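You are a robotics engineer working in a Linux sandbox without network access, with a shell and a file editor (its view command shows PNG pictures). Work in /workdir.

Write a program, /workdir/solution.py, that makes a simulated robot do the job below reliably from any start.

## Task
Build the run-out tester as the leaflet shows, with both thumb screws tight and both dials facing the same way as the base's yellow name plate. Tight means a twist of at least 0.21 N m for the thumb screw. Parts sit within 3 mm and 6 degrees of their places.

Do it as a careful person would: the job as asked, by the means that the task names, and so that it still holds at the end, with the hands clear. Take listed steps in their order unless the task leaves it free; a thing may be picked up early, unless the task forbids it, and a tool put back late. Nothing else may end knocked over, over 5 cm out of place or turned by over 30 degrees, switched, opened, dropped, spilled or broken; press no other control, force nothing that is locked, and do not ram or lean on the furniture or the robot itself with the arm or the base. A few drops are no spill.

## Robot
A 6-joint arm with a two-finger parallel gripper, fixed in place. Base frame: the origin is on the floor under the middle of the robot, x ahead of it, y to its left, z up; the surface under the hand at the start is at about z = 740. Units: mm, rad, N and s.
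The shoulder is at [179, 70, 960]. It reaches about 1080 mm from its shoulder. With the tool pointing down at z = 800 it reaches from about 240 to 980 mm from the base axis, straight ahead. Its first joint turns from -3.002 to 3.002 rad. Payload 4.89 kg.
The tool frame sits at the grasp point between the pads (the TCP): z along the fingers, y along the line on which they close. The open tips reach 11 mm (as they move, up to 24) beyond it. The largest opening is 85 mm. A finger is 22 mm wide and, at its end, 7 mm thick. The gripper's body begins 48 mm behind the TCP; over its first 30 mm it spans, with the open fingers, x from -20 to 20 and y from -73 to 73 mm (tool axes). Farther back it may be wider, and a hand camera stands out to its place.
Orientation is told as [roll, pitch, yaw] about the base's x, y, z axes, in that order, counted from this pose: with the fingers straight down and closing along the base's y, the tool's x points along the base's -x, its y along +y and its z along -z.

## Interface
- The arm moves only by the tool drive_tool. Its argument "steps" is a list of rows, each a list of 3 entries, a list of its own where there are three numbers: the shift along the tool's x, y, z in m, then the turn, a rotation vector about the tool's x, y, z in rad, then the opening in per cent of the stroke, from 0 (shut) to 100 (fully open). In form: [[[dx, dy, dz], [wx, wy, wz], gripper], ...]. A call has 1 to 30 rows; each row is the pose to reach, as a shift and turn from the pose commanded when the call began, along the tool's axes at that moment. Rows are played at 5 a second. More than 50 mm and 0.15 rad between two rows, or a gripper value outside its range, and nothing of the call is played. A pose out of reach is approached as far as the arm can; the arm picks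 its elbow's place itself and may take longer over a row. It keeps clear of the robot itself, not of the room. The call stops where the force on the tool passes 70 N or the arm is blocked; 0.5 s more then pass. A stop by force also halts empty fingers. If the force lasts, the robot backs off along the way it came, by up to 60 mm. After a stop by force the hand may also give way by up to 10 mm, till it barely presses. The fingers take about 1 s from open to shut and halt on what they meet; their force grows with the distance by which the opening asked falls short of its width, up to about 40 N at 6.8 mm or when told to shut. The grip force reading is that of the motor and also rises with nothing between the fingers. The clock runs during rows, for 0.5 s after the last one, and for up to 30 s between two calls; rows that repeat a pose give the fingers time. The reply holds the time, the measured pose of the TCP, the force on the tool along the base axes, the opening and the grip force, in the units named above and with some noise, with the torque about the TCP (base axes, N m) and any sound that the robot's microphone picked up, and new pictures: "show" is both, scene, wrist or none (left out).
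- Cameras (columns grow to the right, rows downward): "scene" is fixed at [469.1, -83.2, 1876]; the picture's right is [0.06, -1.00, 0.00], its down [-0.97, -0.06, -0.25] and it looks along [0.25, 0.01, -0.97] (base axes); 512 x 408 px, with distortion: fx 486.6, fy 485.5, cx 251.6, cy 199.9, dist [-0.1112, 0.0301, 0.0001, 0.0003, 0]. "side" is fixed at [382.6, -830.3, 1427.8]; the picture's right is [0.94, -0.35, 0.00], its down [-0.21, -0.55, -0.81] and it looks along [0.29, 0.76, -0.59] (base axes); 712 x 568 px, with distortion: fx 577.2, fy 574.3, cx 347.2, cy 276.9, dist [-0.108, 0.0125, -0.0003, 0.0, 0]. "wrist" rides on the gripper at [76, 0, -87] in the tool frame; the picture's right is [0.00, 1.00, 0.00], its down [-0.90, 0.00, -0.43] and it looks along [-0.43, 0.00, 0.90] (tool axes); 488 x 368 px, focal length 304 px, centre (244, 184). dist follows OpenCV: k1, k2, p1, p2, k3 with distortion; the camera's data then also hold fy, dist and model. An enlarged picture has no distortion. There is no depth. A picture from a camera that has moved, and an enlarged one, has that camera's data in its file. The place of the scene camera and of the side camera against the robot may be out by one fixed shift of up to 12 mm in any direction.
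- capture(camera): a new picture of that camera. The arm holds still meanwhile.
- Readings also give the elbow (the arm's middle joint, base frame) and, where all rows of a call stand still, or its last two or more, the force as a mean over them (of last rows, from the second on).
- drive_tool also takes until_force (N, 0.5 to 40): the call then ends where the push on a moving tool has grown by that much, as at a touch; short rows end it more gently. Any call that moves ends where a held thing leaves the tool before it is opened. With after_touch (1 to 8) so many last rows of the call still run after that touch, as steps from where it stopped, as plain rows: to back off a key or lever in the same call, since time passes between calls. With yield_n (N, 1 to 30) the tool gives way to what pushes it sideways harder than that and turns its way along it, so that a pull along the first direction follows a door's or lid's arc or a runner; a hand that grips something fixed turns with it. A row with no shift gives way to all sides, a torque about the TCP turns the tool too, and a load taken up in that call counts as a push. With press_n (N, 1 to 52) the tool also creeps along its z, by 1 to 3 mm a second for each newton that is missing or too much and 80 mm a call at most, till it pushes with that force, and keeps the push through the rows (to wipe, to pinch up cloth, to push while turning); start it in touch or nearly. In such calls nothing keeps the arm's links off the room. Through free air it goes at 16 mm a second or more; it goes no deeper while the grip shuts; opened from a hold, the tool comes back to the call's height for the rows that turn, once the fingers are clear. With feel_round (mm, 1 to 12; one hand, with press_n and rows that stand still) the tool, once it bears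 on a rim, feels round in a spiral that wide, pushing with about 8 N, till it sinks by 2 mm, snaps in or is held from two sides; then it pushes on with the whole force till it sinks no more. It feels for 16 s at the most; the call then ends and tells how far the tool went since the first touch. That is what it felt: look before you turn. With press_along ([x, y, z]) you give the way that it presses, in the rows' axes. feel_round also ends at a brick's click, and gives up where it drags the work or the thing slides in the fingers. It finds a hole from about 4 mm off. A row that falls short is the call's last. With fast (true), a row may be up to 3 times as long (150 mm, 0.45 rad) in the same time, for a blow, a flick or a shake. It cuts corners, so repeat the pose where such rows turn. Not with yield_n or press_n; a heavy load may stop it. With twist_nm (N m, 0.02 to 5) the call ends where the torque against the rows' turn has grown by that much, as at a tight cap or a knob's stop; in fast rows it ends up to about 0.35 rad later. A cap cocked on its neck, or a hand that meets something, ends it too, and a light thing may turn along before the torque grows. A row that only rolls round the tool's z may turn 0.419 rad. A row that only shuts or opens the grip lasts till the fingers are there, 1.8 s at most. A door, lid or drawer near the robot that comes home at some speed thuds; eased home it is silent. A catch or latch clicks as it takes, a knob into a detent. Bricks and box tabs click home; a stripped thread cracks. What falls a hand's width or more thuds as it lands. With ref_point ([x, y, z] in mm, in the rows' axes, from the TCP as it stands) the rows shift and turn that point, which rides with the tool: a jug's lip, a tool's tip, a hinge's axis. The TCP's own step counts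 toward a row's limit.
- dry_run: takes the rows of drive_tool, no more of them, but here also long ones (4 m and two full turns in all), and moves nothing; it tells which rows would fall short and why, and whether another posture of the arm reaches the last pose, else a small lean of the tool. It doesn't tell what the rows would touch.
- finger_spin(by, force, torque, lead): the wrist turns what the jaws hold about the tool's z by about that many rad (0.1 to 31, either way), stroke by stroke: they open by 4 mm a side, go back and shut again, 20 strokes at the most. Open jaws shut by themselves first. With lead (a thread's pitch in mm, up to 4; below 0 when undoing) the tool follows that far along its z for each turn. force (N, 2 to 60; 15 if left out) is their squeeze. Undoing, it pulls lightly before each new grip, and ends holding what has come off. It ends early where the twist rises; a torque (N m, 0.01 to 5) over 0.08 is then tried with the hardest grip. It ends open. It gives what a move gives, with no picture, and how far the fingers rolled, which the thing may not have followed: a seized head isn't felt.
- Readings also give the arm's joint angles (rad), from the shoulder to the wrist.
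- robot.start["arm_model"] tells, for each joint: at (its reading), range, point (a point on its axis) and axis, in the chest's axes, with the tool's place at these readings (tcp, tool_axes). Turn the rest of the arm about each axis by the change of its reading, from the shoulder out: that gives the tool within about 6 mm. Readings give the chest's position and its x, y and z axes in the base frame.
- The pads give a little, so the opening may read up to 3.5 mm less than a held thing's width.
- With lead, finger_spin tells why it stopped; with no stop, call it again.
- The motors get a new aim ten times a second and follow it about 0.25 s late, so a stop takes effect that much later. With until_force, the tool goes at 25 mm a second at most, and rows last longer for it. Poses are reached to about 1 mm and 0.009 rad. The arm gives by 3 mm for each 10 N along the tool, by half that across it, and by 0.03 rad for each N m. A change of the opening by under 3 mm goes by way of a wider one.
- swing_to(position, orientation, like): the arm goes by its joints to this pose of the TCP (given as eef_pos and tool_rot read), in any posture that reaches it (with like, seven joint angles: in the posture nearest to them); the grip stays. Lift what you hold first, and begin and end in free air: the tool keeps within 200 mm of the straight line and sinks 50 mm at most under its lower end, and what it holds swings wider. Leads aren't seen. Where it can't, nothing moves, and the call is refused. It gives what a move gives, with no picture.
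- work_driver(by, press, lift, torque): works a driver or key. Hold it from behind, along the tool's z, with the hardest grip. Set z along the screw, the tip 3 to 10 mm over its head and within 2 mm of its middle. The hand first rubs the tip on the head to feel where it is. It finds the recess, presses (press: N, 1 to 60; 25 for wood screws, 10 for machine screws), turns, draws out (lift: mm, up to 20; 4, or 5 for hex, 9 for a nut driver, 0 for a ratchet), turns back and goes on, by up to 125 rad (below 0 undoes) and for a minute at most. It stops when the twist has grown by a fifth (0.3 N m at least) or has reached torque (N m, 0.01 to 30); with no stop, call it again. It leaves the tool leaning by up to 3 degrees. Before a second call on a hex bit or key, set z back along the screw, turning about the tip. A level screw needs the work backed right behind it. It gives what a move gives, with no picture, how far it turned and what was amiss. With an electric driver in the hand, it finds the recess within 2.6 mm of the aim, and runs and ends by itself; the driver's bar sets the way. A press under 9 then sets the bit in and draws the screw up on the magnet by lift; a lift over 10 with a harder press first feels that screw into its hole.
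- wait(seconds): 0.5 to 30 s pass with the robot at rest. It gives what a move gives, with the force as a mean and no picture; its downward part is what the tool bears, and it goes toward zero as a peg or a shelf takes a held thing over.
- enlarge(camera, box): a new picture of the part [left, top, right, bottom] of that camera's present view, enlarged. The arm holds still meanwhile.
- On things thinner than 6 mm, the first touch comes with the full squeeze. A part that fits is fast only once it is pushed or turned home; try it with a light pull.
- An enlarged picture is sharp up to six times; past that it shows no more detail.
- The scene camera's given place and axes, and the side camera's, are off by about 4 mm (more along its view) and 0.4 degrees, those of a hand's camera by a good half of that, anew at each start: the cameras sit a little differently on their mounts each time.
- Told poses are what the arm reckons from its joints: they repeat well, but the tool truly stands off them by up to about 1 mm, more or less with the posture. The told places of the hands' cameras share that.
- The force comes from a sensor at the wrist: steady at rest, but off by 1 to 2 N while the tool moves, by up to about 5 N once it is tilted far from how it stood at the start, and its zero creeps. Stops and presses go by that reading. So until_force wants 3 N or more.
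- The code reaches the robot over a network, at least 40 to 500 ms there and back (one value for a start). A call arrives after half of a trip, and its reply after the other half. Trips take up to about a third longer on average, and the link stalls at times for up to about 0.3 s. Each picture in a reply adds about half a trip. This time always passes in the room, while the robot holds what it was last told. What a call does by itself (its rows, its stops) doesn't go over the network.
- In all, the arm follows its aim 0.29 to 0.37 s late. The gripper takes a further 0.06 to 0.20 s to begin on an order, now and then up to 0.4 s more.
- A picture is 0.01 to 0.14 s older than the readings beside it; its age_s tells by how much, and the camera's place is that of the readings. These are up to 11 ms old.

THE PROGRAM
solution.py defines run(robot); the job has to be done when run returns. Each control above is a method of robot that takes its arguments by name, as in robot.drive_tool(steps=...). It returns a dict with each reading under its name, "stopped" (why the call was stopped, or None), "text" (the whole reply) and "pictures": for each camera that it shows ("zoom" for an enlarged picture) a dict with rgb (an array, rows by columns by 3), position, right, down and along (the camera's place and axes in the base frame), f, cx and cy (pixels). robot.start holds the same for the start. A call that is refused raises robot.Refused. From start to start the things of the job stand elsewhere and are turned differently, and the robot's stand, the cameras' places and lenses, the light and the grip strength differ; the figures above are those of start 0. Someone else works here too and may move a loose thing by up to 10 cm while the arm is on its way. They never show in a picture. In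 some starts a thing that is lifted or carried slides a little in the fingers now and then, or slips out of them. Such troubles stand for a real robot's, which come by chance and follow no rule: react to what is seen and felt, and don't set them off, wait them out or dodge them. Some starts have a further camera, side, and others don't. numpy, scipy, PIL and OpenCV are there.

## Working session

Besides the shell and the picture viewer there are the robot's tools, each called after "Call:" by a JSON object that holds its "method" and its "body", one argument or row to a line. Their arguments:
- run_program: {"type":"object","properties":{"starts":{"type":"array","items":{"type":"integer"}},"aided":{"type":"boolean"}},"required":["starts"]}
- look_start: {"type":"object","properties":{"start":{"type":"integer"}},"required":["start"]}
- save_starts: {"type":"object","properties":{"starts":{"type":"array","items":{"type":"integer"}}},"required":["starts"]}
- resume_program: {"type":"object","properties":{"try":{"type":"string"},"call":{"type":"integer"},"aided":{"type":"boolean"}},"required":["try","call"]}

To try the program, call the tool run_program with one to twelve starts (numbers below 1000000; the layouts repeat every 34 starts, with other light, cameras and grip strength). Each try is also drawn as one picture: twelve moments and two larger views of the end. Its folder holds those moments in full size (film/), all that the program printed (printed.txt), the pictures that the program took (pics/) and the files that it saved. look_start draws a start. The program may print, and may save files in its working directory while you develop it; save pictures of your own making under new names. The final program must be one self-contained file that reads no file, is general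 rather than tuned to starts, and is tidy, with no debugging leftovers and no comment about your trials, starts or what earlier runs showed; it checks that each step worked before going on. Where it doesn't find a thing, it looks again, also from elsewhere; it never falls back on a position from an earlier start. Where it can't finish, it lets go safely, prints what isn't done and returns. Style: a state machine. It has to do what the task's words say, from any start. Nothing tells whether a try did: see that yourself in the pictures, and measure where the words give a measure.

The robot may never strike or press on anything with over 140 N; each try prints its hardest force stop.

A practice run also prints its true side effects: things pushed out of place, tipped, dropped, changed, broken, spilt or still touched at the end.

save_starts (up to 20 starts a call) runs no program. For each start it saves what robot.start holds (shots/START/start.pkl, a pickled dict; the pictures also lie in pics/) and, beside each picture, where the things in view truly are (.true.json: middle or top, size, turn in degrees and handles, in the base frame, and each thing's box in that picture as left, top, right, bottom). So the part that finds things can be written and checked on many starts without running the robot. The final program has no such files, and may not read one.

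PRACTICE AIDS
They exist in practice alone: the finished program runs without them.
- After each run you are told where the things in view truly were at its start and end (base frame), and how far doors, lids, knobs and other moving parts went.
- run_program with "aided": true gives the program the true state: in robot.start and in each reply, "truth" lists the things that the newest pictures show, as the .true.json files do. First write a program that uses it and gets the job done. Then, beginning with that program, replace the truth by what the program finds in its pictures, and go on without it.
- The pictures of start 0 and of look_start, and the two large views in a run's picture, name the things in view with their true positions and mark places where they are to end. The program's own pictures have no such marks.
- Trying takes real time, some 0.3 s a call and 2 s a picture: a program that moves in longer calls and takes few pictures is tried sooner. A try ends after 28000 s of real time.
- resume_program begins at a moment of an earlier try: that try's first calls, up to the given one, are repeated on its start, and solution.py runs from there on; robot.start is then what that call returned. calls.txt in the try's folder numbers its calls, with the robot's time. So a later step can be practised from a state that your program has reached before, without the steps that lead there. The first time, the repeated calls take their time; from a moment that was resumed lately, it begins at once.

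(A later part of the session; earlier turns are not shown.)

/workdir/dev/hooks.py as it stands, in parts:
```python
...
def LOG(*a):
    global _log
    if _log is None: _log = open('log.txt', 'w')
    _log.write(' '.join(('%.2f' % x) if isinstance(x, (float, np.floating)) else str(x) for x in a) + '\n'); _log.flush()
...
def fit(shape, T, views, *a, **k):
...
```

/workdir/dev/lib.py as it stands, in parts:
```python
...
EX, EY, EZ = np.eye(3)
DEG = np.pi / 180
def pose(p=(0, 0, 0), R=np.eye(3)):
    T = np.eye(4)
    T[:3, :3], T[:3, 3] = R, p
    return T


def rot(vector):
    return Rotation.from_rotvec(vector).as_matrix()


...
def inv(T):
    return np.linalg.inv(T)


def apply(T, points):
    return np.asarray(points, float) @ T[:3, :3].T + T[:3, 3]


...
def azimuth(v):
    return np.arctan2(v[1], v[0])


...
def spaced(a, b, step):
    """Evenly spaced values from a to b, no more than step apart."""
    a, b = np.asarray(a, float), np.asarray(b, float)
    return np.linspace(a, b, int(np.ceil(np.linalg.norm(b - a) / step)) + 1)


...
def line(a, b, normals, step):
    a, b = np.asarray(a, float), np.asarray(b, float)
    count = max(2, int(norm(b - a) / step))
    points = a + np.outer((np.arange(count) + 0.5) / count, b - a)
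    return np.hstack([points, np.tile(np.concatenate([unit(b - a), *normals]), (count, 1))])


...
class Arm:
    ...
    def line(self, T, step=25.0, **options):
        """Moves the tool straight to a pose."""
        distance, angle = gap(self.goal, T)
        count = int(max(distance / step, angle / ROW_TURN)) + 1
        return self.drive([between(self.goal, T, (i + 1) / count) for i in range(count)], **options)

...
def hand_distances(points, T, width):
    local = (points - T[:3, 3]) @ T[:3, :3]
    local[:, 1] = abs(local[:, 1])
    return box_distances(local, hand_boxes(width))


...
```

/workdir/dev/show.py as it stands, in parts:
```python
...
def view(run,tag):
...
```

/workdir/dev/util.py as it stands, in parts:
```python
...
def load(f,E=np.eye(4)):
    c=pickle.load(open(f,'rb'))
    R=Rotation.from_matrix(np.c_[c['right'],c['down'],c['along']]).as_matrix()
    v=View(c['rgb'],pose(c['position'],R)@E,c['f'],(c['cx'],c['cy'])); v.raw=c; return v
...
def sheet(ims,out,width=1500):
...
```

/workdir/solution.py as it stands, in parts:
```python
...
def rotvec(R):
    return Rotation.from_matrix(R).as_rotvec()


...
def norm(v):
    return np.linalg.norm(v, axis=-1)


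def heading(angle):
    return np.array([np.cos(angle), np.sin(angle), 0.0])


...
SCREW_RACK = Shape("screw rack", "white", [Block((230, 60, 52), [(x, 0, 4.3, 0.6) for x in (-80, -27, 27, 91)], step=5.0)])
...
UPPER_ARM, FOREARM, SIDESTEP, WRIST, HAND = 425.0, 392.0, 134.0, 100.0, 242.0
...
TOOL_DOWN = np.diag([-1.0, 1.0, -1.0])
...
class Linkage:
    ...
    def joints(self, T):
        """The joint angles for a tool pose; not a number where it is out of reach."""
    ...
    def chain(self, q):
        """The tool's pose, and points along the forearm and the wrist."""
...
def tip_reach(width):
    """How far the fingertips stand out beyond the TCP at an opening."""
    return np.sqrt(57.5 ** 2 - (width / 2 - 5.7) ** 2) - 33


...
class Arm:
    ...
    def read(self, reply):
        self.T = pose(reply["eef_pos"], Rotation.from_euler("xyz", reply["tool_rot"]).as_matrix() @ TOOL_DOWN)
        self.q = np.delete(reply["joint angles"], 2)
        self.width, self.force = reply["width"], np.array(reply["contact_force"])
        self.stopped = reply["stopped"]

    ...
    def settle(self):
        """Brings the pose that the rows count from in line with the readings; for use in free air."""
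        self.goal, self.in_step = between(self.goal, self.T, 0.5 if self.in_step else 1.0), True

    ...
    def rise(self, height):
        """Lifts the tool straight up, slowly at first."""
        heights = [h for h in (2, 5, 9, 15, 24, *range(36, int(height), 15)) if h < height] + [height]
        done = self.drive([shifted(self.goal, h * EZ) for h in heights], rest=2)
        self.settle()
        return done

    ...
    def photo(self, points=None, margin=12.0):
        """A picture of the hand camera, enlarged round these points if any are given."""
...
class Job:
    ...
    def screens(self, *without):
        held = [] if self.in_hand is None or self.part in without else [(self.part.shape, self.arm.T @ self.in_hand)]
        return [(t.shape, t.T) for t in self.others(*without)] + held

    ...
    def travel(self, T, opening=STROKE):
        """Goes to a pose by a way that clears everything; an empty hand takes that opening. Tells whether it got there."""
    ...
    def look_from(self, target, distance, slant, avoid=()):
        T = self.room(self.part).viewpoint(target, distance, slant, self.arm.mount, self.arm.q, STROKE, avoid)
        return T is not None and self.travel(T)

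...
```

```bash
cd /workdir; awk '/== look 7:test bar/{f=1} /== look 8:pillar/{f=0} f' runs/016_start16/log.txt | grep -E "move cost|until_force|photo|fit pick" | cut -c1-200 | head -60
```

```text
   photo p044 #172 f 384
   photo p045 #174 f 500
   move cost 11.45 w 12 open 18 take 3.38 tilt 7 G [ -0.99   0.     0.13  22.59   0.   156.08] aside
   photo p046 #177 f 500
   fit pick test bar score 0.68 n 322 moved [-0.19  0.38  0.01] rot [ 0.   -0.    0.11] at [878.06 -92.94 746.01]
   #179 drive 10 {'until_force': 6} t434 [884.1, -25.3, 778.3] F [-0.2, 0.1, 1.1] w 17.60 stopped in row 9: TOUCH 
   photo p047 #182 f 394
   photo p048 #184 f 474
   move cost 14.58 w 12 open 18 take 6.51 tilt 7 G [ -0.99   0.     0.13  22.59   0.   156.08] aside
   photo p049 #186 f 501
   fit pick test bar score 0.71 n 320 moved [0.1  0.16 0.01] rot [ 0.   -0.    0.09] at [878.05 -92.81 746.01]
   #188 drive 10 {'until_force': 6} t474 [884.3, -25.4, 778.2] F [-0.2, 0.1, 1.6] w 17.60 stopped in row 9: TOUCH 
   photo p050 #191 f 393
   photo p051 #193 f 473
   move cost 17.34 w 12 open 18 take 5.83 tilt 45 G [  0.71   0.    -0.71 -20.15   0.    31.84] aside
   photo p052 #195 f 678
   fit pick test bar score 0.68 n 162 moved [0.01 0.57 0.01] rot [ 0.   -0.    0.02] at [878.17 -92.63 746.  ]
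   #197 drive 10 {'until_force': 6} t520 [882.5, -36.4, 777.3] F [-0.8, 0.4, 3.7] w 18.40 stopped in row 9: TOUCH 
   photo p053 #200 f 384
   photo p054 #202 f 574
   move cost 17.89 w 12 open 18 take 9.74 tilt 0 G [ -1.    0.   -0.   20.5   0.  161. ] aside
   photo p055 #204 f 487
   fit pick test bar score 0.68 n 368 moved [ 0.06  0.05 -0.01] rot [-0.    0.    0.01] at [878.2  -92.88 746.  ]
   #206 drive 10 {'until_force': 6} t564 [884.1, -20.1, 777.5] F [0.5, 0.1, 0.7] w 18.40 stopped in row 9: TOUCH 
   photo p056 #209 f 394
   photo p057 #211 f 474
   move cost 20.64 w 12 open 18 take 9.13 tilt 45 G [  0.71   0.    -0.71 -20.15   0.    31.84] aside
   photo p058 #213 f 678
   fit pick test bar score 0.73 n 162 moved [-0.43  0.28  0.01] rot [ 0.   -0.    0.01] at [877.68 -92.63 746.01]
   #215 drive 10 {'until_force': 6} t599 [882.5, -36.9, 777.2] F [-0.7, 0.3, 2.9] w 17.60 stopped in row 8: TOUCH 
   photo p059 #218 f 385
   photo p060 #220 f 580
   move cost 21.13 w 12 open 18 take 12.98 tilt 0 G [ -1.    0.   -0.   20.5   0.  161. ] aside
   photo p061 #222 f 487
   fit pick test bar score 0.68 n 368 moved [ 0.12 -0.3  -0.  ] rot [-0.    0.    0.13] at [878.2  -93.24 746.  ]
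   #224 drive 10 {'until_force': 6} t632 [884.3, -20.1, 777.8] F [0.0, -0.5, 0.6] w 17.60 stopped in row 9: TOUCH 
   photo p062 #227 f 393
   photo p063 #229 f 472
   move cost 23.72 w 12 open 18 take 12.21 tilt 45 G [  0.71   0.    -0.71 -20.15   0.    31.84] aside
   photo p064 #231 f 678
   fit pick test bar score 0.71 n 162 moved [-0.36  0.39  0.01] rot [ 0.   -0.    0.14] at [877.98 -92.6  746.02]
   #233 drive 10 {'until_force': 6} t670 [882.2, -37.2, 777.2] F [-1.0, 1.0, 3.7] w 18.40 stopped in row 9: TOUCH 
   photo p065 #236 f 384
   photo p066 #238 f 577
   #241 drive 11 {'until_force': 5} t709 [867.7, -93.0, 771.4] F [0.2, -0.3, -0.9] w 0.00  
   #242 drive 11 {'until_force': 12} t712 [885.7, -93.0, 772.4] F [-1.5, -0.8, 1.4] w 0.00  
   photo p067 #246 f 393
   move cost 5.10 w 12 open 18 take 3.30 tilt 0 G [  1.    0.    0.  -20.5   0.   96. ] 
   photo p068 #249 f 354
   fit pick test bar score 0.67 n 334 moved [-0.87 -0.08 -0.01] rot [ 0.   -0.    1.35] at [889.69 -93.22 745.99]
   #251 drive 10 {'until_force': 6} t751 [889.8, -101.1, 770.6] F [-0.1, -0.1, -0.5] w 18.40 stopped in row 10: TOUCH 
   photo p069 #254 f 398
   move cost 5.37 w 12 open 18 take 3.00 tilt 0 G [  1.    0.    0.  -20.5   0.  109. ] 
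   photo p070 #256 f 372
   fit pick test bar score 0.64 n 308 moved [-1.19 -0.02 -0.02] rot [-0.    0.    1.09] at [889.27 -93.3  745.98]
   #258 drive 10 {'until_force': 6} t789 [889.0, -114.7, 767.4] F [-0.8, -0.5, 0.1] w 17.60  
   photo p071 #262 f 304
   #263 drive 6 {'until_force': 8} t802 [668.2, -84.2, 854.9] F [0.4, -0.3, -2.4] w 11.50  
   photo p072 #264 f 304
   #265 drive 4 {'until_force': 8} t806 [675.5, -84.1, 844.4] F [-0.2, -0.6, -2.1] w 11.50  
```

```bash
cd /workdir/dev; python3 show.py 016_start16 44w 45w 46p 52p 55w 67w && echo ok
```

```text
ok
```

View /tmp/a.png

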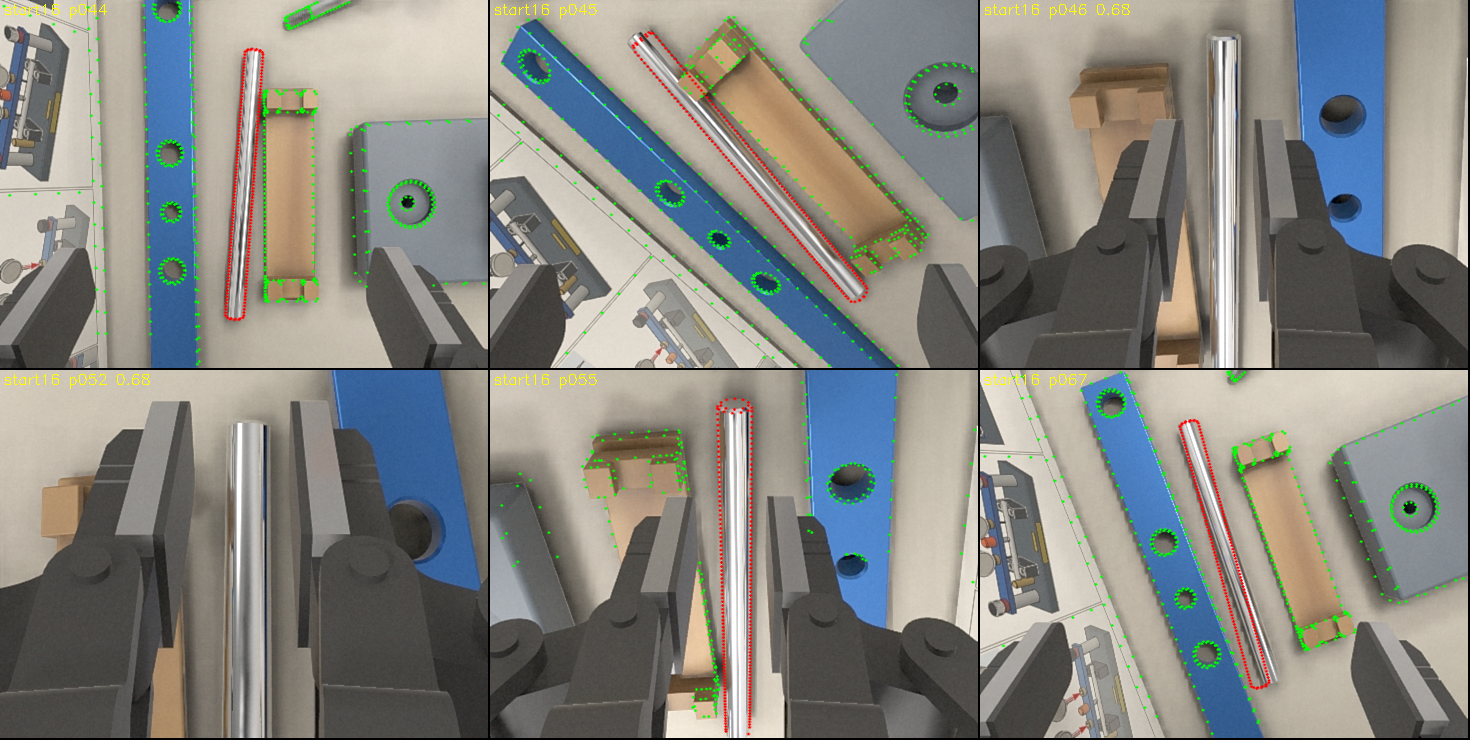

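```bash
cd /workdir; grep -n "CRADLE\|LEAFLET" -A3 src/b_shapes.py | head -40; cd dev; python3 - <<'E'
from show import *
for tag,z in(('p046',778.3),('p055',777.5),('p052',777.3)):
    v=view('016_start16',tag); T=v.d['tool'].copy(); T[2,3]=z
    print(tag,T[:3,3],v.d['width'],[(t.shape.name,round(hand_distances(t.points,T,18).min(),1),np.round(t.middle,1)) for t in v.things if hand_distances(t.points,T,18).min()<15])
E
sed -n '/== look 7:test bar/,/== plan/p' ../runs/016_start16/log.txt | head -24 | cut -c1-200;  python3 show.py 016_start16 46w 55p 47w
```

```text
164:LEAFLET_SHEET = turn(-60 * DEG * EY)
165-FLAT = [(0, 1), (0, 1)]
166-
167-BASE = Shape("tester base", "slate", [Block(
--
201:CRADLE = Shape("cradle", "wood", [Block((140, 32, 5))] + [Block((12, 32, 13), at=pose([x, 0, 0])) for x in (-60, 60)]
202-               + [Block((12, 9, 5), at=pose([x, y, 13]), step=2.5) for x, y in product((-60, 60), (-11.5, 11.5))])
203:LEAFLET = Shape("leaflet", "paper", [Block((297, 420, 3), step=7.0, at=LEAFLET_SHEET @ pose([148.5, 0, 0]))], placed(np.vstack(
204-    [line([x, -201.5, 3], [x, 201.5, 3], [EZ, EZ], 7.0) for x in np.linspace(6.5, 267, 4)]
205:    + [line([6.5, y, 3], [267, y, 3], [EZ, EZ], 7.0) for y in np.linspace(-201.5, 201.5, 5)]), LEAFLET_SHEET), spacing=7.0)
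206-NAME_PLATE = np.array(list(product((-26, 26), (-52, -28), (8, BASE_TOP))))
207-
208-
p046 [883.1 -25.3 778.3] 17.6 [('bridge', np.float64(9.6), array([925.3, -75.8, 746. ])), ('cradle', np.float64(2.5), array([847.5, -86.5, 749. ])), ('test bar', np.float64(5.0), array([878.2, -93.3, 746. ]))]
p055 [883.6 -19.9 777.5] 18.4 [('bridge', np.float64(8.5), array([925.2, -75.2, 746. ])), ('cradle', np.float64(2.9), array([847.7, -85.8, 749. ])), ('test bar', np.float64(5.4), array([878.1, -92.9, 746. ]))]
p052 [882.5 -37.3 777.3] 18.4 [('bridge', np.float64(10.2), array([925.4, -75.3, 746. ])), ('cradle', np.float64(2.4), array([847.9, -85.8, 749. ])), ('test bar', np.float64(4.9), array([878.2, -93.2, 746. ]))]
== look 7:test bar test bar  call 170 real 522
   #171 drive 19  t394 [882.8, -61.8, 892.5] F [0.7, -1.4, -0.7] w 84.80  
   photo p044 #172 f 384
   fit nb cradle score 0.64 n 334 moved [-0.93 -1.19  0.  ] rot [ 0.   0.  -0.1] at [847.47 -86.46 749.  ]
   fit nb bridge score 0.61 n 402 moved [-0.09 -0.61 -0.  ] rot [ 0.   -0.   -0.07] at [925.27 -75.84 746.  ]
   fit nb thumb screw score 0.44 n 91 moved [-0.05 -0.38 -0.  ] rot [-0.    0.    0.04] at [ 797.28 -221.69  750.18]
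   fit nb thumb screw score 0.00 n 0 moved [0. 0. 0.] rot [0. 0. 0.] at [ 854.92 -269.17  750.18]
   fit nb leaflet score 0.78 n 81 moved [-0.07 -1.5   0.  ] rot [-0.    0.   -0.06] at [1049.83  -88.39  871.25]
   fit nb screw rack score 0.00 n 0 moved [0. 0. 0.] rot [0. 0. 0.] at [ 888.25 -401.86  766.  ]
   find test bar 0.71 [878.49 -90.18 746.  ] z [ 0.08  1.   -0.  ] next [('0.38', '0.0')]
   fit look test bar score 0.67 n 368 moved [ 2.24 -0.58 -0.  ] rot [-0.    0.   -0.12] at [880.28 -93.7  746.  ]
   fit look test bar score 0.68 n 368 moved [ 0.05  0.26 -0.  ] rot [-0.  0. -0.] at [878.54 -89.92 746.  ]
   #173 drive 13  t400 [807.6, -103.2, 877.9] F [0.6, -0.3, 0.4] w 84.80  
   photo p045 #174 f 500
   likeliest 0.66 [878.25 -93.32 746.  ] z [ 0.08  1.   -0.  ]
== plan 7:test bar test bar  call 174 real 532
== look 7:test bar test bar  call 180 real 574
   #181 drive 8  t439 [863.2, -122.0, 893.5] F [-0.8, 0.5, 0.5] w 85.10  
   photo p047 #182 f 394
   fit nb cradle score 0.60 n 334 moved [0.03 0.43 0.  ] rot [0.  0.  0.1] at [847.5  -86.03 749.  ]
   fit nb bridge score 0.55 n 380 moved [-0.11  0.58  0.  ] rot [-0.   -0.    0.05] at [925.16 -75.25 746.  ]
   fit nb thumb screw score 0.30 n 37 moved [-0.48  0.03 -0.  ] rot [-0.    0.    0.01] at [ 796.8  -221.66  750.18]
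   fit nb thumb screw score 0.00 n 0 moved [0. 0. 0.] rot [0. 0. 0.] at [ 854.92 -269.17  750.18]
   fit nb leaflet score 0.80 n 70 moved [-0.16  0.84  0.  ] rot [-0.    0.    0.08] at [1049.68  -87.55  871.25]
```

View /tmp/a.png

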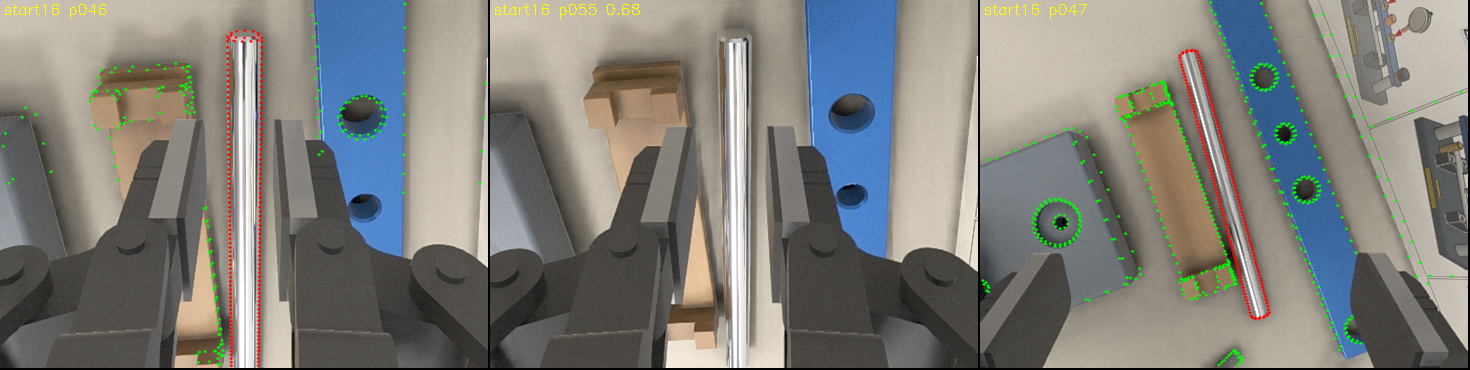

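```bash
cd /workdir; grep -n -B12 "held thing left" runs/016_start16/log.txt | grep -E "move cost|#[0-9]+ drive|photo|fit pick" | cut -c1-210; grep -n -B12 "held thing left" runs/016_start9/log.txt | grep -E "move cost|#[0-9]+ drive|photo|fit pick" | cut -c1-210
```

```text
601-   move cost 9.73 w 26.00 open 36.00 take 4.12 tilt 53 G [-0.79  0.   -0.61 20.74  0.   62.35] aside
603-   #279 drive 9  t839 [1049.5, -354.0, 857.0] F [0.7, -1.1, 2.5] w 36.50  
604-   photo p075 #280 f 1091
605-   fit pick pillar score 0.69 n 303 moved [0.21 0.54 0.04] rot [-0.  0. -0.] at [1069.37 -349.49  776.54]
606-   #281 drive 1  t840 [1049.2, -353.1, 837.3] F [0.8, -0.9, 2.3] w 36.50  
607-   #282 drive 10 {'until_force': 6} t843 [1049.0, -353.4, 801.9] F [1.1, -1.1, 2.1] w 36.50  
608-   #283 drive 1  t844 [1048.9, -353.5, 802.0] F [1.1, -1.6, 2.1] w 25.30  
609:   #284 drive 10  t847 [1048.9, -353.4, 857.1] F [0.9, -1.0, 1.2] w 0.00 stopped in row 10: the held thing left the tool; the commanded pose is now the measured one 
626-   move cost 6.85 w 26.00 open 32.00 take 4.70 tilt 52 G [-0.79  0.   -0.61 11.93  0.   63.15] aside
628-   #305 drive 8  t885 [1054.5, -354.2, 857.7] F [1.0, -1.5, 1.6] w 31.70  
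629-   photo p078 #306 f 1108
630-   fit pick pillar score 0.61 n 237 moved [0.04 0.06 0.02] rot [-0.  0. -0.] at [1067.11 -353.82  776.52]
631-   #307 drive 1  t886 [1055.5, -354.0, 838.6] F [1.5, -1.5, 1.3] w 31.70  
632-   #308 drive 10 {'until_force': 6} t888 [1055.1, -353.8, 803.3] F [1.0, -1.4, 1.9] w 31.70  
633-   #309 drive 1  t890 [1055.0, -353.8, 803.3] F [0.7, -1.4, 2.0] w 25.90  
634-   #310 drive 10  t892 [1055.4, -353.9, 857.7] F [1.4, -1.2, -0.2] w 25.90  
636-   #311 drive 28  t899 [753.2, 212.5, 960.8] F [0.2, -0.5, -1.9] w 25.90  
637:   #312 drive 19  t904 [530.5, 323.9, 848.6] F [0.5, -2.5, -2.0] w 0.00 stopped in row 19: the held thing left the tool; the commanded pose is now the measured one ['heard: thud']
919-   #458 drive 10  t1372 [854.9, -208.1, 871.1] F [0.4, -1.9, -1.4] w 84.80  
920-   photo p112 #459 f 731
923-   move cost 5.57 w 29.60 open 45.60 take 1.69 tilt 20 G [  0.99   0.    -0.13 -19.21   0.   111.06] aside
925-   #460 drive 25  t1381 [900.3, -243.8, 828.8] F [0.7, -1.7, -0.9] w 45.60  
926-   photo p113 #461 f 493
927-   fit pick thumb screw score 0.62 n 371 moved [-0.19 -0.04  0.01] rot [ 0.   -0.   -0.35] at [ 854.21 -270.35  750.19]
928-   #462 drive 1  t1382 [900.5, -244.0, 808.6] F [0.6, -1.8, -0.9] w 45.60  
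929-   #463 drive 10 {'until_force': 6} t1385 [900.3, -244.0, 773.4] F [0.6, -1.6, -0.9] w 45.60  
930-   #464 drive 1  t1387 [900.3, -244.0, 773.6] F [0.6, -1.6, -0.4] w 30.10  
931:   #465 drive 10  t1389 [900.3, -244.0, 827.9] F [0.6, -2.0, -1.4] w 0.00 stopped in row 10: the held thing left the tool; the commanded pose is now the measured one 
1215-   move cost 1.69 w 50 open 66 take 0.01 tilt 0 G [  0.     1.    -0.     0.   -17.16  70.  ] aside
1217-   #571 drive 17  t1931 [366.3, -205.2, 821.7] F [1.9, 0.9, -0.1] w 65.90  
1218-   photo p175 #572 f 595
1219-   fit pick dial score 0.69 n 501 moved [ 0.02  0.17 -0.  ] rot [-0.   0.   0.1] at [ 370.33 -223.16  748.8 ]
1220-   #573 drive 1  t1932 [366.3, -205.2, 801.6] F [1.1, 1.2, 0.0] w 65.90  
1221-   #574 drive 10 {'until_force': 6} t1935 [366.1, -205.4, 765.6] F [1.4, 1.3, -0.2] w 65.90  
1222-   #575 drive 1  t1937 [366.1, -205.4, 765.9] F [1.5, 1.0, -0.2] w 49.60  
1223:   #576 drive 10  t1941 [366.1, -205.2, 821.2] F [1.7, 0.7, -0.4] w 0.00 stopped in row 10: the held thing left the tool; the commanded pose is now the measured one 
1942-   #904 drive 23  t3355 [335.3, -181.7, 874.5] F [-0.1, 1.6, -0.5] w 65.90  
1943-   #905 drive 11  t3358 [382.8, -190.7, 830.8] F [0.0, 0.2, -0.2] w 65.90  
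1944-   photo p291 #906 f 805
1945-   fit pick dial score 0.66 n 518 moved [-0.46  0.31 -0.  ] rot [ 0.   -0.   -0.08] at [ 374.74 -212.91  758.09]
1946-   #907 drive 1  t3359 [382.7, -190.0, 810.3] F [0.0, 0.6, -0.8] w 65.90  
1947-   #908 drive 10 {'until_force': 6} t3362 [382.7, -190.0, 775.0] F [0.3, 0.8, -0.4] w 65.90  
1948-   #909 drive 1  t3364 [382.7, -189.9, 775.1] F [0.2, 0.4, 0.1] w 49.60  
1949-   #910 drive 10  t3367 [382.0, -189.9, 829.9] F [0.7, -0.2, -2.0] w 49.60  
1951-   #911 drive 26  t3373 [492.4, 362.6, 811.4] F [2.0, 2.2, -1.8] w 49.60  
1953:   #912 drive 6 {'until_force': 8} t3376 [491.9, 363.4, 783.6] F [1.1, 1.9, 0.4] w 0.00 stopped in row 6: the held thing left the tool; the commanded pose is now the measured one 
```

```bash
cd /workdir; for s in 18 1 15 5 13; do python3 dev/brief.py 016_start$s | grep -E "####|!!|ASIDE|FEEL|\{[^\[]|out of reach|nudge|heard" | grep -v "^look 1[34].*TIG" | cut -c1-400; done
```

```text
##### 016_start18
look 6:end stop end stop #166 r630 f0.73 l0.61 l0.60 cost11.35 t10 ASIDE p0.47(1.0,0.2) !!the fingers met something
look 6:end stop end stop #173 r647 f0.77 l0.18 l0.67 cost12.29 t7 ASIDE p0.67(-0.7,0.4) hand0.59(-0.1,-0.3,1.0;0.2) PUT
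##### 016_start1
look 4:vee block vee block #112 r409 f0.70 l0.77 l0.77 cost0.02 t0 p0.00(0.2,-0.2) !!it has moved
look 10:bridge bridge #233 r746 f0.70 l0.69 l0.69 two0.68 !!the dial is in the way cost0.00 t0
look 10:bridge dial aside #237 r759 f0.62 l0.38 l0.39 two0.65 cost3.52 t20 ASIDE p0.69(-0.2,0.2) hand0.63(0.0,0.0,0.2;-0.1) PUT
##### 016_start15
look 19:dial dial #436 r2257 f0.77 l0.68 l0.68 cost6.94 t30 ASIDE p0.81(0.1,-0.0) hand0.78(0.8,-0.5,0.7;0.0) PUT
##### 016_start5
look 7:test bar test bar #175 r571 f0.79 l0.73 l0.73 two0.74 !!the bridge is in the way cost7.36 t0
look 7:test bar bridge aside #179 r602 f0.75 l0.77 l0.77 cost1.74 t0 ASIDE p0.68(0.2,-0.7) hand0.68(0.2,0.1,0.3;-0.2) PUT
look 12:collar collar #299 r1026 f0.39 l0.47 l0.45 two0.49 !!the dial is in the way cost2.57 t0
look 12:collar dial aside #303 r1035 f0.64 l0.49 l0.51 two0.62 cost1.59 t7 ASIDE p0.65(0.1,-0.2) hand0.64(0.1,0.2,0.2;0.5) PUT
look 14:thumb screw thumb screw #369 r1754 f0.68 l0.57 l0.57 cost3.53 t6 ASIDE p0.54(-0.2,-0.6) hand0.52(0.1,0.1,0.1;-0.1) PUT
##### 016_start13
look 3:dowel dowel #91 r339 f0.63 l0.20 l0.78 two0.79 cost14.45 t0 ASIDE p0.76(-0.4,-0.6) hand0.52(-0.1,-0.2,0.2;-0.0) PUT
look 12:collar collar #286 r883 f0.77 l0.59 l0.59 cost2.51 t0 p0.74(-0.0,0.1) c0.58 hand0.74(-0.0,-0.0,0.4;-0.5) a0.58(-0.9,0.0) INS z872.4 F(0.0,0.4,0.2) z865.9 F(-0.4,0.6,-0.7) FEEL z863.9 F(-1.3,4.5,9.2) {['the tool went since the first touch: [-0.2, -2.4, -0.1]']} z863.8 F(-1.0,1.7,0.4) z863.3 F(-4.2,5.0,15.4) chk0.73 z841.5
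look 14:thumb screw thumb screw #337 r1658 f0.74 l0.64 l0.63 cost3.16 t21 ASIDE p0.67(-0.0,0.5) hand0.61(0.6,-0.1,1.2;-1.5) PUT
```

```bash
cd /workdir; sed -n 1186,1202p runs/016_start9/log.txt | grep -v "fit nb" | cut -c1-200; grep -n "#56[3-5] " runs/016_start9/log.txt | cut -c1-160; grep -n "def table_outline" -A22 src/d_survey.py; grep -n "def find_leaflet" -A16 src/d_survey.py; cd dev; python3 - <<'E'
from util import *
import pickle
ims=[]
for s in (9,0,16,18,5,13):
    st=pickle.load(open(f'/workdir/shots/{s}/start.pkl','rb'))
    print(s,list(st['pictures']))
    for k in('scene','side'):
        if k in st['pictures']: ims.append(st['pictures'][k]['rgb'] if k=='scene' else cv2.resize(st['pictures'][k]['rgb'],(512,408)))
sheet(ims[:9],'/tmp/a.png',1540)
E
```

```text
   stock  MISSING thumb screw
   stock  MISSING thumb screw
   #564 drive 11  t1907 [810.2, -593.1, 916.7] F [2.0, 1.9, 0.1] w 85.10  
   photo p172 #565 f 304
   stock  MISSING thumb screw
   stock  MISSING thumb screw
   #566 drive 30  t1913 [1018.4, -48.0, 1076.2] F [-6.8, -1.0, -0.2] w 85.10 stopped in row 20: the force on the tool passed its limit at 70 N (the readings are from after the stop); the commanded pos
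   #567 drive 20  t1918 [957.4, -556.1, 897.7] F [2.6, 0.4, -0.3] w 85.10  
   photo p173 #568 f 304
1182:   photo p171 #563 f 304
1190:   #564 drive 11  t1907 [810.2, -593.1, 916.7] F [2.0, 1.9, 0.1] w 85.10  
1191:   photo p172 #565 f 304
226:    def table_outline(self):
227-        uv = np.vstack(blobs(grown(self.masks["table"] & ~self.explained, -4), 20000))
228-        return self.view.on_level(cv2.convexHull(uv.astype(np.float32))[:, 0], TABLE_Z)
229-
230-    def keep_to(self, table):
231-        self.explained |= ~self.view.cover([table])
232-
233-    def explain(self, thing, spare=None):
234-        """Takes a thing out of the view, but for what lies on top of a flat one and for a thing to spare in front of it."""
235-        view, shape, T = self.view, thing.shape, thing.T
236-        mask = view.cover(shape.hulls(T), round(2.8 / self.pixel))
237-        if shape in DECKS:
238-            block = shape.solids[0]
239-            own = [ring([x, y, block.size[2]], r + c, [], 3.0)[:, :3] for x, y, r, c in block.holes]
240-            own = view.cover([apply(T, points) for points in own + [NAME_PLATE] * (shape is BASE)], round(1.5 / self.pixel))
241-            own |= self.masks[shape.colour] | self.masks["steel"] & ~self.masks["black"] & (shape.colour == "white")
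242-            mask &= own | ~view.cover([apply(T, block.hulls[0][1::2])], -2)
243-        if spare:
244-            ahead = spare.points[view.unhidden(spare.points, spare.shape, spare.T, [(shape, T)])]
245-            mask &= ~(view.cover([ahead] * (len(ahead) > 2), 2) & view.cover(spare.shape.hulls(spare.T), 2))
246-        self.explained |= mask
247-        self.responses.forget(grown(mask, -2) | mask & ~grown(~self.explained & ~self.masks["table"], 3))
248-        self.things.append(thing)
359:    def find_leaflet(self):
360-        """The leaflet is where the edges are densest; it leans away from the robot."""
361-        near_paper = cv2.blur(self.masks["table"].astype(np.float32), (101, 101))
362-        density = cv2.blur(self.responses.edges * near_paper, (401, 201))
363-        at = self.view.on_level(np.unravel_index(density.argmax(), density.shape)[::-1], TABLE_Z + 100)
364-        poses = [pose([at[0] - 60, at[1], TABLE_Z], rot(a * DEG * EZ) @ rot(lean * DEG * EY))
365-                 for a, lean in product(np.arange(-20, 20.1, 1.0), (-4, 0, 4))]
366-        rough = search(LEAFLET, poses, [self.responses.blurred(3.5)], 140, 3.5, 6)
367-        return max((fit(LEAFLET, f.T, [self.view], (5, 5, 1), (1e-4, 0.05, 0.03), 5.0) for f in rough), key=lambda f: f.score)
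368-
369-
370-# Flat things on which others may lie, with the height of their tops.
371-DECKS = {BASE: BASE_TOP, BRIDGE: 12.0, CRADLE: 13.5, SCREW_RACK: 52.0, PIN_RACK: 28.0}
372-# The least and the most area of its colour that a thing may show, merged with others or partly hidden.
373-PATCH_AREAS = {BASE: (8000, 60000), BRIDGE: (1200, 15000), SCREW_RACK: (4000, 25000), PIN_RACK: (5000, 25000),
374-               CRADLE: (500, 9000), DIAL: (400, 3500), VEE: (500, 9000), SCREW: (200, 6000), COLLAR: (90, 2000),
375-               PIN: (90, 2000), STOP: (100, 3000), BUSH: (80, 3000), PILLAR: (100, 4000), BAR: (120, 4000), DOWEL: (20, 1200)}
9 ['scene', 'wrist', 'side']
0 ['scene', 'wrist', 'side']
16 ['scene', 'wrist', 'side']
18 ['scene', 'wrist', 'side']
5 ['scene', 'wrist', 'side']
13 ['scene', 'wrist', 'side']
```

View /tmp/a.png

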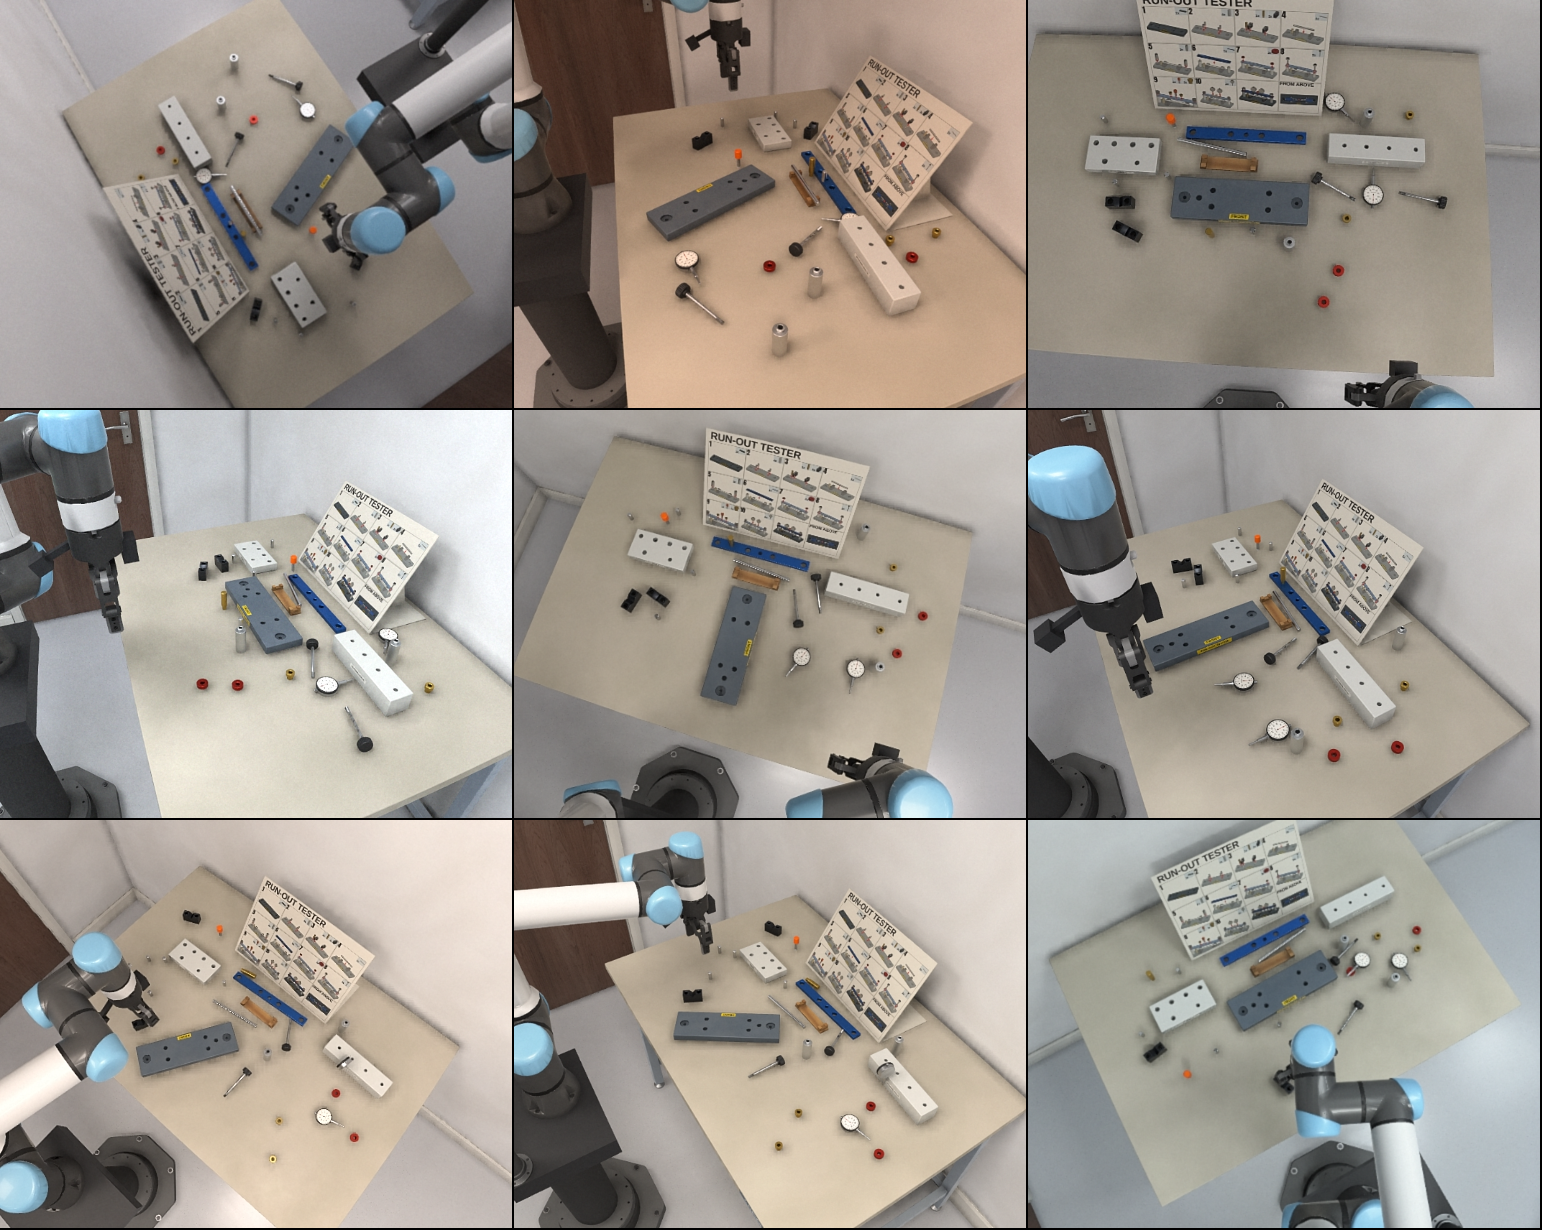

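```bash
cd /workdir/dev; python3 - <<'E'
from util import *
import pickle,glob
import matplotlib
E
python3 - <<'E'
from util import *
import pickle,glob
seen={}
for d in sorted(glob.glob('/workdir/runs/0*_start*')):
    fs=sorted(glob.glob(d+'/states/*.pkl'))
    if fs: seen[int(d.split('start')[-1])]=fs[0]
im=np.full((900,1500,3),255,np.uint8)
for k,(s,f) in enumerate(sorted(seen.items())):
    st=pickle.load(open(f,'rb')); L=[t['T'] for t in st['things'] if t['shape']=='leaflet'][0]; tb=st['d'].get('table')
    if tb is None: continue
    yaw=azimuth(L[:3,1])-np.pi/2; F=pose([*L[:2,3],740],rot(yaw*EZ)); loc=apply(inv(F),tb)
    P=lambda p:(int(150+300*(k%5)-p[1]*.17),int(70+220*(k//5)-p[0]*.17))
    cv2.polylines(im,[np.array([P(p) for p in loc])],True,(0,0,0)); cv2.line(im,P((0,-210)),P((0,210)),(255,0,0)); cv2.line(im,P((148,-210)),P((148,210)),(255,0,0)); cv2.putText(im,str(s),P((-200,0)),0,.5,(0,0,255))
    cv2.circle(im,P(apply(inv(F),np.array([60,0,740.]))),4,(0,0,0))
    rim=np.vstack([spaced(a,b,5) for a,b in zip(loc,np.roll(loc,1,0))]); far=lambda y:rim[(abs(rim[:,1]-y)<6)][:,0].max(initial=-999)
    print(s,'foot',np.round(L[:2,3]),'yaw %.1f lean %.1f'%(yaw/DEG,np.arcsin(L[2,0])/DEG),'far edge at y=-500..500',[int(far(y)) for y in(-500,-300,300,450)],'y range',int(rim[:,1].min()),int(rim[:,1].max()),'near',int(rim[:,0].min()))
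cv2.imwrite('/tmp/a.png',im)
E
```

```text
0 foot [984.  43.] yaw 0.2 lean 0.0 far edge at y=-500..500 [172, 173, 156, 148] y range -623 561 near -609
1 foot [ 963. -123.] yaw 1.0 lean 0.2 far edge at y=-500..500 [176, 180, 191, 194] y range -565 640 near -599
2 foot [930. -42.] yaw -1.6 lean -0.9 far edge at y=-500..500 [223, 218, 201, 197] y range -604 606 near -620
3 foot [921.  24.] yaw 3.0 lean -1.0 far edge at y=-500..500 [192, 203, 233, 240] y range -565 631 near -623
4 foot [883. -72.] yaw -0.8 lean -0.5 far edge at y=-500..500 [216, 213, 202, 199] y range -617 592 near -596
5 foot [ 918. -135.] yaw -1.2 lean -0.3 far edge at y=-500..500 [192, 229, 218, 216] y range -605 601 near -602
6 foot [ 874. -135.] yaw -0.2 lean -1.2 far edge at y=-500..500 [218, 218, 218, 218] y range -599 598 near -576
8 foot [1036.    7.] yaw -0.6 lean -0.0 far edge at y=-500..500 [127, 127, 126, 125] y range -594 600 near -613
9 foot [820. -35.] yaw -0.1 lean -0.7 far edge at y=-500..500 [222, 222, 221, 220] y range -598 597 near -522
10 foot [970.  28.] yaw 1.3 lean 0.3 far edge at y=-500..500 [171, 176, 193, 197] y range -613 595 near -604
13 foot [931.  30.] yaw 0.8 lean -3.2 far edge at y=-500..500 [203, 207, 220, 222] y range -668 540 near -615
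15 foot [1022.   16.] yaw 0.1 lean -0.1 far edge at y=-500..500 [146, 146, 147, 147] y range -598 595 near -598
16 foot [975. -89.] yaw 1.5 lean -0.8 far edge at y=-500..500 [172, 176, 188, 191] y range -596 616 near -614
18 foot [973. -72.] yaw -2.9 lean -0.6 far edge at y=-500..500 [217, 207, 176, 168] y range -633 588 near -623Traceback (most recent call last):
  File "<stdin>", line 3, in <module>
ModuleNotFoundError: No module named 'matplotlib'
```

```bash
cd /workdir; grep -n "SCREW_RACK = " -A3 src/b_shapes.py; grep -n "class Block" -A32 src/b_shapes.py; grep -n "class Shape" -A45 src/b_shapes.py; grep -n "class Thing" -A25 src/*.py | cut -d- -f3-; cat dev/build.py; grep -n "screw rack" runs/016_start9/log.txt | head -2 | cut -c1-400
```

```text
198:SCREW_RACK = Shape("screw rack", "white", [Block((230, 60, 52), [(x, 0, 4.3, 0.6) for x in (-80, -27, 27, 91)], step=5.0)])
199-PIN_RACK = Shape("pin rack", "white", [Block(
200-    (176, 88, 28), [(x, 24, 6.3, 0.7) for x in (-70, -23, 23, 70)] + [(x, -22.5, 5.4, 0.8) for x in (-40, 40)], step=5.0)])
201-CRADLE = Shape("cradle", "wood", [Block((140, 32, 5))] + [Block((12, 32, 13), at=pose([x, 0, 0])) for x in (-60, 60)]
67:class Block:
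68-    """A box on its foot, with holes (x, y, radius, chamfer) from the top and a bevel or a notch along x."""
69-
70-    def __init__(self, size, holes=(), bevel=0.0, notch=0.0, at=np.eye(4), step=3.0):
71-        self.size, self.holes, self.notch, self.at = np.array(size, float), holes, notch, at
72-        a, b, h = size[0] / 2, size[1] / 2, size[2]
73-        rows = []
74-        for s, t in product((-1, 1), (-1, 1)):
75-            corner, inset = np.array([s * a, t * b, 0]), bevel * np.array([s, t, 0])
76-            x_mid, y_mid = corner * [0, 1, 0], corner * [1, 0, 0]
77-            top, shoulder, dip = h * EZ, (h - bevel) * EZ, t * notch * EY
78-            rows += [line(corner, x_mid, [t * EY, -EZ], step), line(corner, y_mid, [s * EX, -EZ], step),
79-                     line(corner + shoulder, x_mid + shoulder, [t * EY, EZ], step),
80-                     line(corner + shoulder, y_mid + shoulder + dip, [s * EX, EZ], step),
81-                     line(corner, corner + shoulder, [s * EX, t * EY], step)]
82-            if bevel:
83-                rows += [line(corner - inset + top, (corner - inset) * way + top, [EZ, EZ], step) for way in (EX, EY)]
84-            if notch:
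85-                rows += [line(y_mid + top + dip, y_mid + top - notch * EZ, [s * EX, unit(EZ - t * EY)], step),
86-                         line(y_mid + top + dip, top + dip, [EZ, unit(EZ - t * EY)], step)]
87-        if notch:
88-            rows.append(line([-a, 0, h - notch], [a, 0, h - notch], [unit(EZ + EY), unit(EZ - EY)], step))
89-        for x, y, r, chamfer in holes:
90-            rows.append(ring([x, y, h], r + chamfer, [(0, 1), (0, 1)], 1.5))
91-            if chamfer:
92-                rows.append(ring([x, y, h - chamfer], r, [(-0.7, 0.7), (-0.7, 0.7)], 1.5))
93-        self.creases = np.vstack(rows)
94-        self.hulls = [np.array(list(product((-a, a), (-b, b), (0, h))))]
95-
96-    def edges(self, eye):
97-        return self.creases
98-
99-    def inside(self, p, grow):
116:class Shape:
117-    """The model of a thing. For a part, z is up as it is built in and the origin is at its foot.
118-
119-    marks are edges drawn on it. painted tells which of its points have its colour, and trim which others are black.
120-    """
121-
122-    def __init__(self, name, colour, solids, marks=None, painted=None, trim=None, spacing=3.0):
123-        self.name, self.colour, self.solids, self.marks = name, colour, solids, marks
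124-        self.round = len(solids) == 1 and isinstance(solids[0], Turned)
125-        skins = [(s.at, s.skin(spacing)) for s in solids]
126-        self.points = np.vstack([apply(T, k[:, :3]) for T, k in skins])
127-        self.normals = np.vstack([k[:, 3:] @ T[:3, :3].T for T, k in skins])
128-        self.painted = painted(self.points) if painted else np.ones(len(self.points), bool)
129-        self.trim = trim(self.points) if trim else np.zeros(len(self.points), bool)
130-        self.low, self.high = self.points.min(0), self.points.max(0)
131-        self.middle = (self.low + self.high) / 2
132-        self.radius = norm(self.points - self.middle).max()
133-
134-    def inside(self, p, grow=-0.25):
135-        within = np.all((p > self.low - 0.5 - grow) & (p < self.high + 0.5 + grow), -1)
136-        q = p[within]
137-        within[within] = np.any([s.inside(apply(inv(s.at), q), grow) for s in self.solids], 0)
138-        return within
139-
140-    def hulls(self, T):
141-        return [apply(T @ s.at, points) for s in self.solids for points in s.hulls]
142-
143-    def edges(self, eye):
144-        """Points and tangents of the edges that face an eye, all in the shape's own frame."""
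145-        rows = [] if self.marks is None else [self.marks]
146-        for s in self.solids:
147-            rows.append(placed(s.edges(apply(inv(s.at), eye)), s.at))
148-        e = np.vstack(rows)
149-        sight = unit(eye - e[:, :3])
150-        facing = np.maximum((sight * e[:, 6:9]).sum(1), (sight * e[:, 9:]).sum(1)) > 0.05
151-        return e[facing, :3], e[facing, 3:6]
152-
153-
154-def rod(radius, length, chamfer):
155-    r, c = radius, chamfer
156-    return [(0, 0), (r - c, 0), (r, c), (r, length - c), (r - c, length), (0, length)]
157-
158-
159-BASE_TOP, SOCKET_DEPTH = 27.0, 6.0
160-DOWEL_HOLES = [(x, y) for x in (-66, 66) for y in (20, -20)]
161-STOP_X, PILLAR_X, BUSH_X = -97.0, 132.0, 38.0
src/b_shapes.py:210:class Thing:
    """A thing on the table, and how far its pose is to be trusted: 1 once the hand camera has borne it out."""
    shape: Shape
    T: np.ndarray
    built: bool = False
    trust: float = 1.0

    @property
    def middle(self):
        return apply(self.T, self.shape.middle)

    @property
    def points(self):
        return apply(self.T, self.shape.points)
"""usage: build.py [extra.py ...]  -> solution.py (src/*.py + extras)"""
import glob,sys
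src=''.join(open(f).read() for f in sorted(glob.glob('/workdir/src/*.py')))
open('/workdir/dev/lib.py','w').write(src)
if len(sys.argv)>1:
    open('/workdir/solution.py','w').write(src+''.join('\n\n'+open(f).read() for f in sys.argv[1:] if f!='final'))
23:   fit nb screw rack score 0.00 n 0 moved [0. 0. 0.] rot [0. 0. 0.] at [ 731.96 -340.09  766.  ]
366:   fit nb screw rack score 0.00 n 0 moved [0. 0. 0.] rot [0. 0. 0.] at [ 731.96 -340.09  766.  ]
```

```bash
cd /workdir; cat > /tmp/cfg.py <<'E'
def probe(job):
    arm=job.arm; rng=np.random.default_rng(1); out=[]
    _pk.dump({k:v for k,v in arm.robot.start.items() if k not in('pictures',)},open('start.pkl','wb'))
    # self collision
    for home in (pose([420,0,1150],TOOL_DOWN),):
        job.travel(home); n=0
        while n<260:
            a=rng.uniform(-1.5,1.5); r=rng.uniform(180,480); z=rng.uniform(770,1000)
            tilt=np.sqrt(rng.uniform(0,1))*62*DEG
            R=rot(tilt*heading(rng.uniform(0,6.3)))@rot(rng.uniform(0,6.3)*EZ)@TOOL_DOWN
            T=pose([*(arm.linkage.shoulder+r*heading(a))[:2],z],R); q=arm.linkage.joints(T)
            if not np.isfinite(q).all() or norm((T[:3,3]-HAND*R[:,2]-arm.linkage.shoulder)[:2])>340 and r>300: continue
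            qs=arm.q+np.outer(np.r_[np.linspace(.05,.6,10),np.linspace(.62,1,20)],q-arm.q); P=arm.linkage.chain(qs)[0]
            steps=[inv(arm.goal)@p for p in P]
            if max(norm(rotvec(s[:3,:3])) for s in steps)>2.9: continue
            rows=[[(s[:3,3]/1000).tolist(),rotvec(s[:3,:3]).tolist(),100.] for s in steps]; n+=1
            try: rep=arm.robot.r.dry_run(steps=rows); out.append((qs,{k:v for k,v in rep.items() if k!='pictures'}))
            except Exception as e: out.append((qs,str(e)))
        _pk.dump(out,open('dry.pkl','wb'))
    # finger gauge
    rack=[t for t in job.things if t.shape is SCREW_RACK][0]
    def refit():
        f=fit(SCREW_RACK,rack.T,[arm.photo()],(2,2,.5),(1e-4,1e-4,.02),2.5,job.screens(rack)); rack.T=f.T if f.score>.3 else rack.T
    job.look_from(rack.middle,260,0); refit()
    def at(x,side,d,w,h):
        y=side*rack.T[:3,1]; return [pose(apply(rack.T,np.array([x,side*(30+w/2+d),h+tip_reach(w)])),np.c_[np.cross(k*y,-EZ),k*y,-EZ]) for k in(1,-1)]
    room=job.room(rack)
    opts=[(min(hand_distances(room.points,at(x,s,d,45,3)[k],45).min() for d in(6,30)),x,s,k) for x in range(-90,91,15) for s in(1,-1) for k in(0,1) if np.isfinite(arm.linkage.joints(at(x,s,10,45,3)[k])).all()]
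    c,x,s,k=max(opts); LOG('gauge spot',c,x,s,k)
    for w in (18,45):
        job.travel(at(x,s,30,w,110)[k],w); refit()
        for d in (32,28,25,22,19,17,15,13.5,12,10.5,9,7.5,6):
            arm.line(at(x,s,d,w,56)[k],8.0,rest=2); arm.settle()
            done=arm.line(at(x,s,d,w,3)[k],2.0,until_force=3)
            loc=apply(inv(rack.T),arm.T[:3,3])
            LOG('GAUGE w',arm.width,'d',d,'real d',abs(loc[1])-30-arm.width/2,'depth',52-(loc[2]-tip_reach(arm.width)),'free' if done else 'TOUCH')
            arm.line(at(x,s,d,w,56)[k],6.0,rest=1)
        arm.rise(55); refit()
def STOP_AT(job,name):
    if name=='search': probe(job); return True
E
python3 dev/build.py dev/hooks.py /tmp/cfg.py; python3 -c "import ast;ast.parse(open('solution.py').read())"
```

```text
(no output)
```

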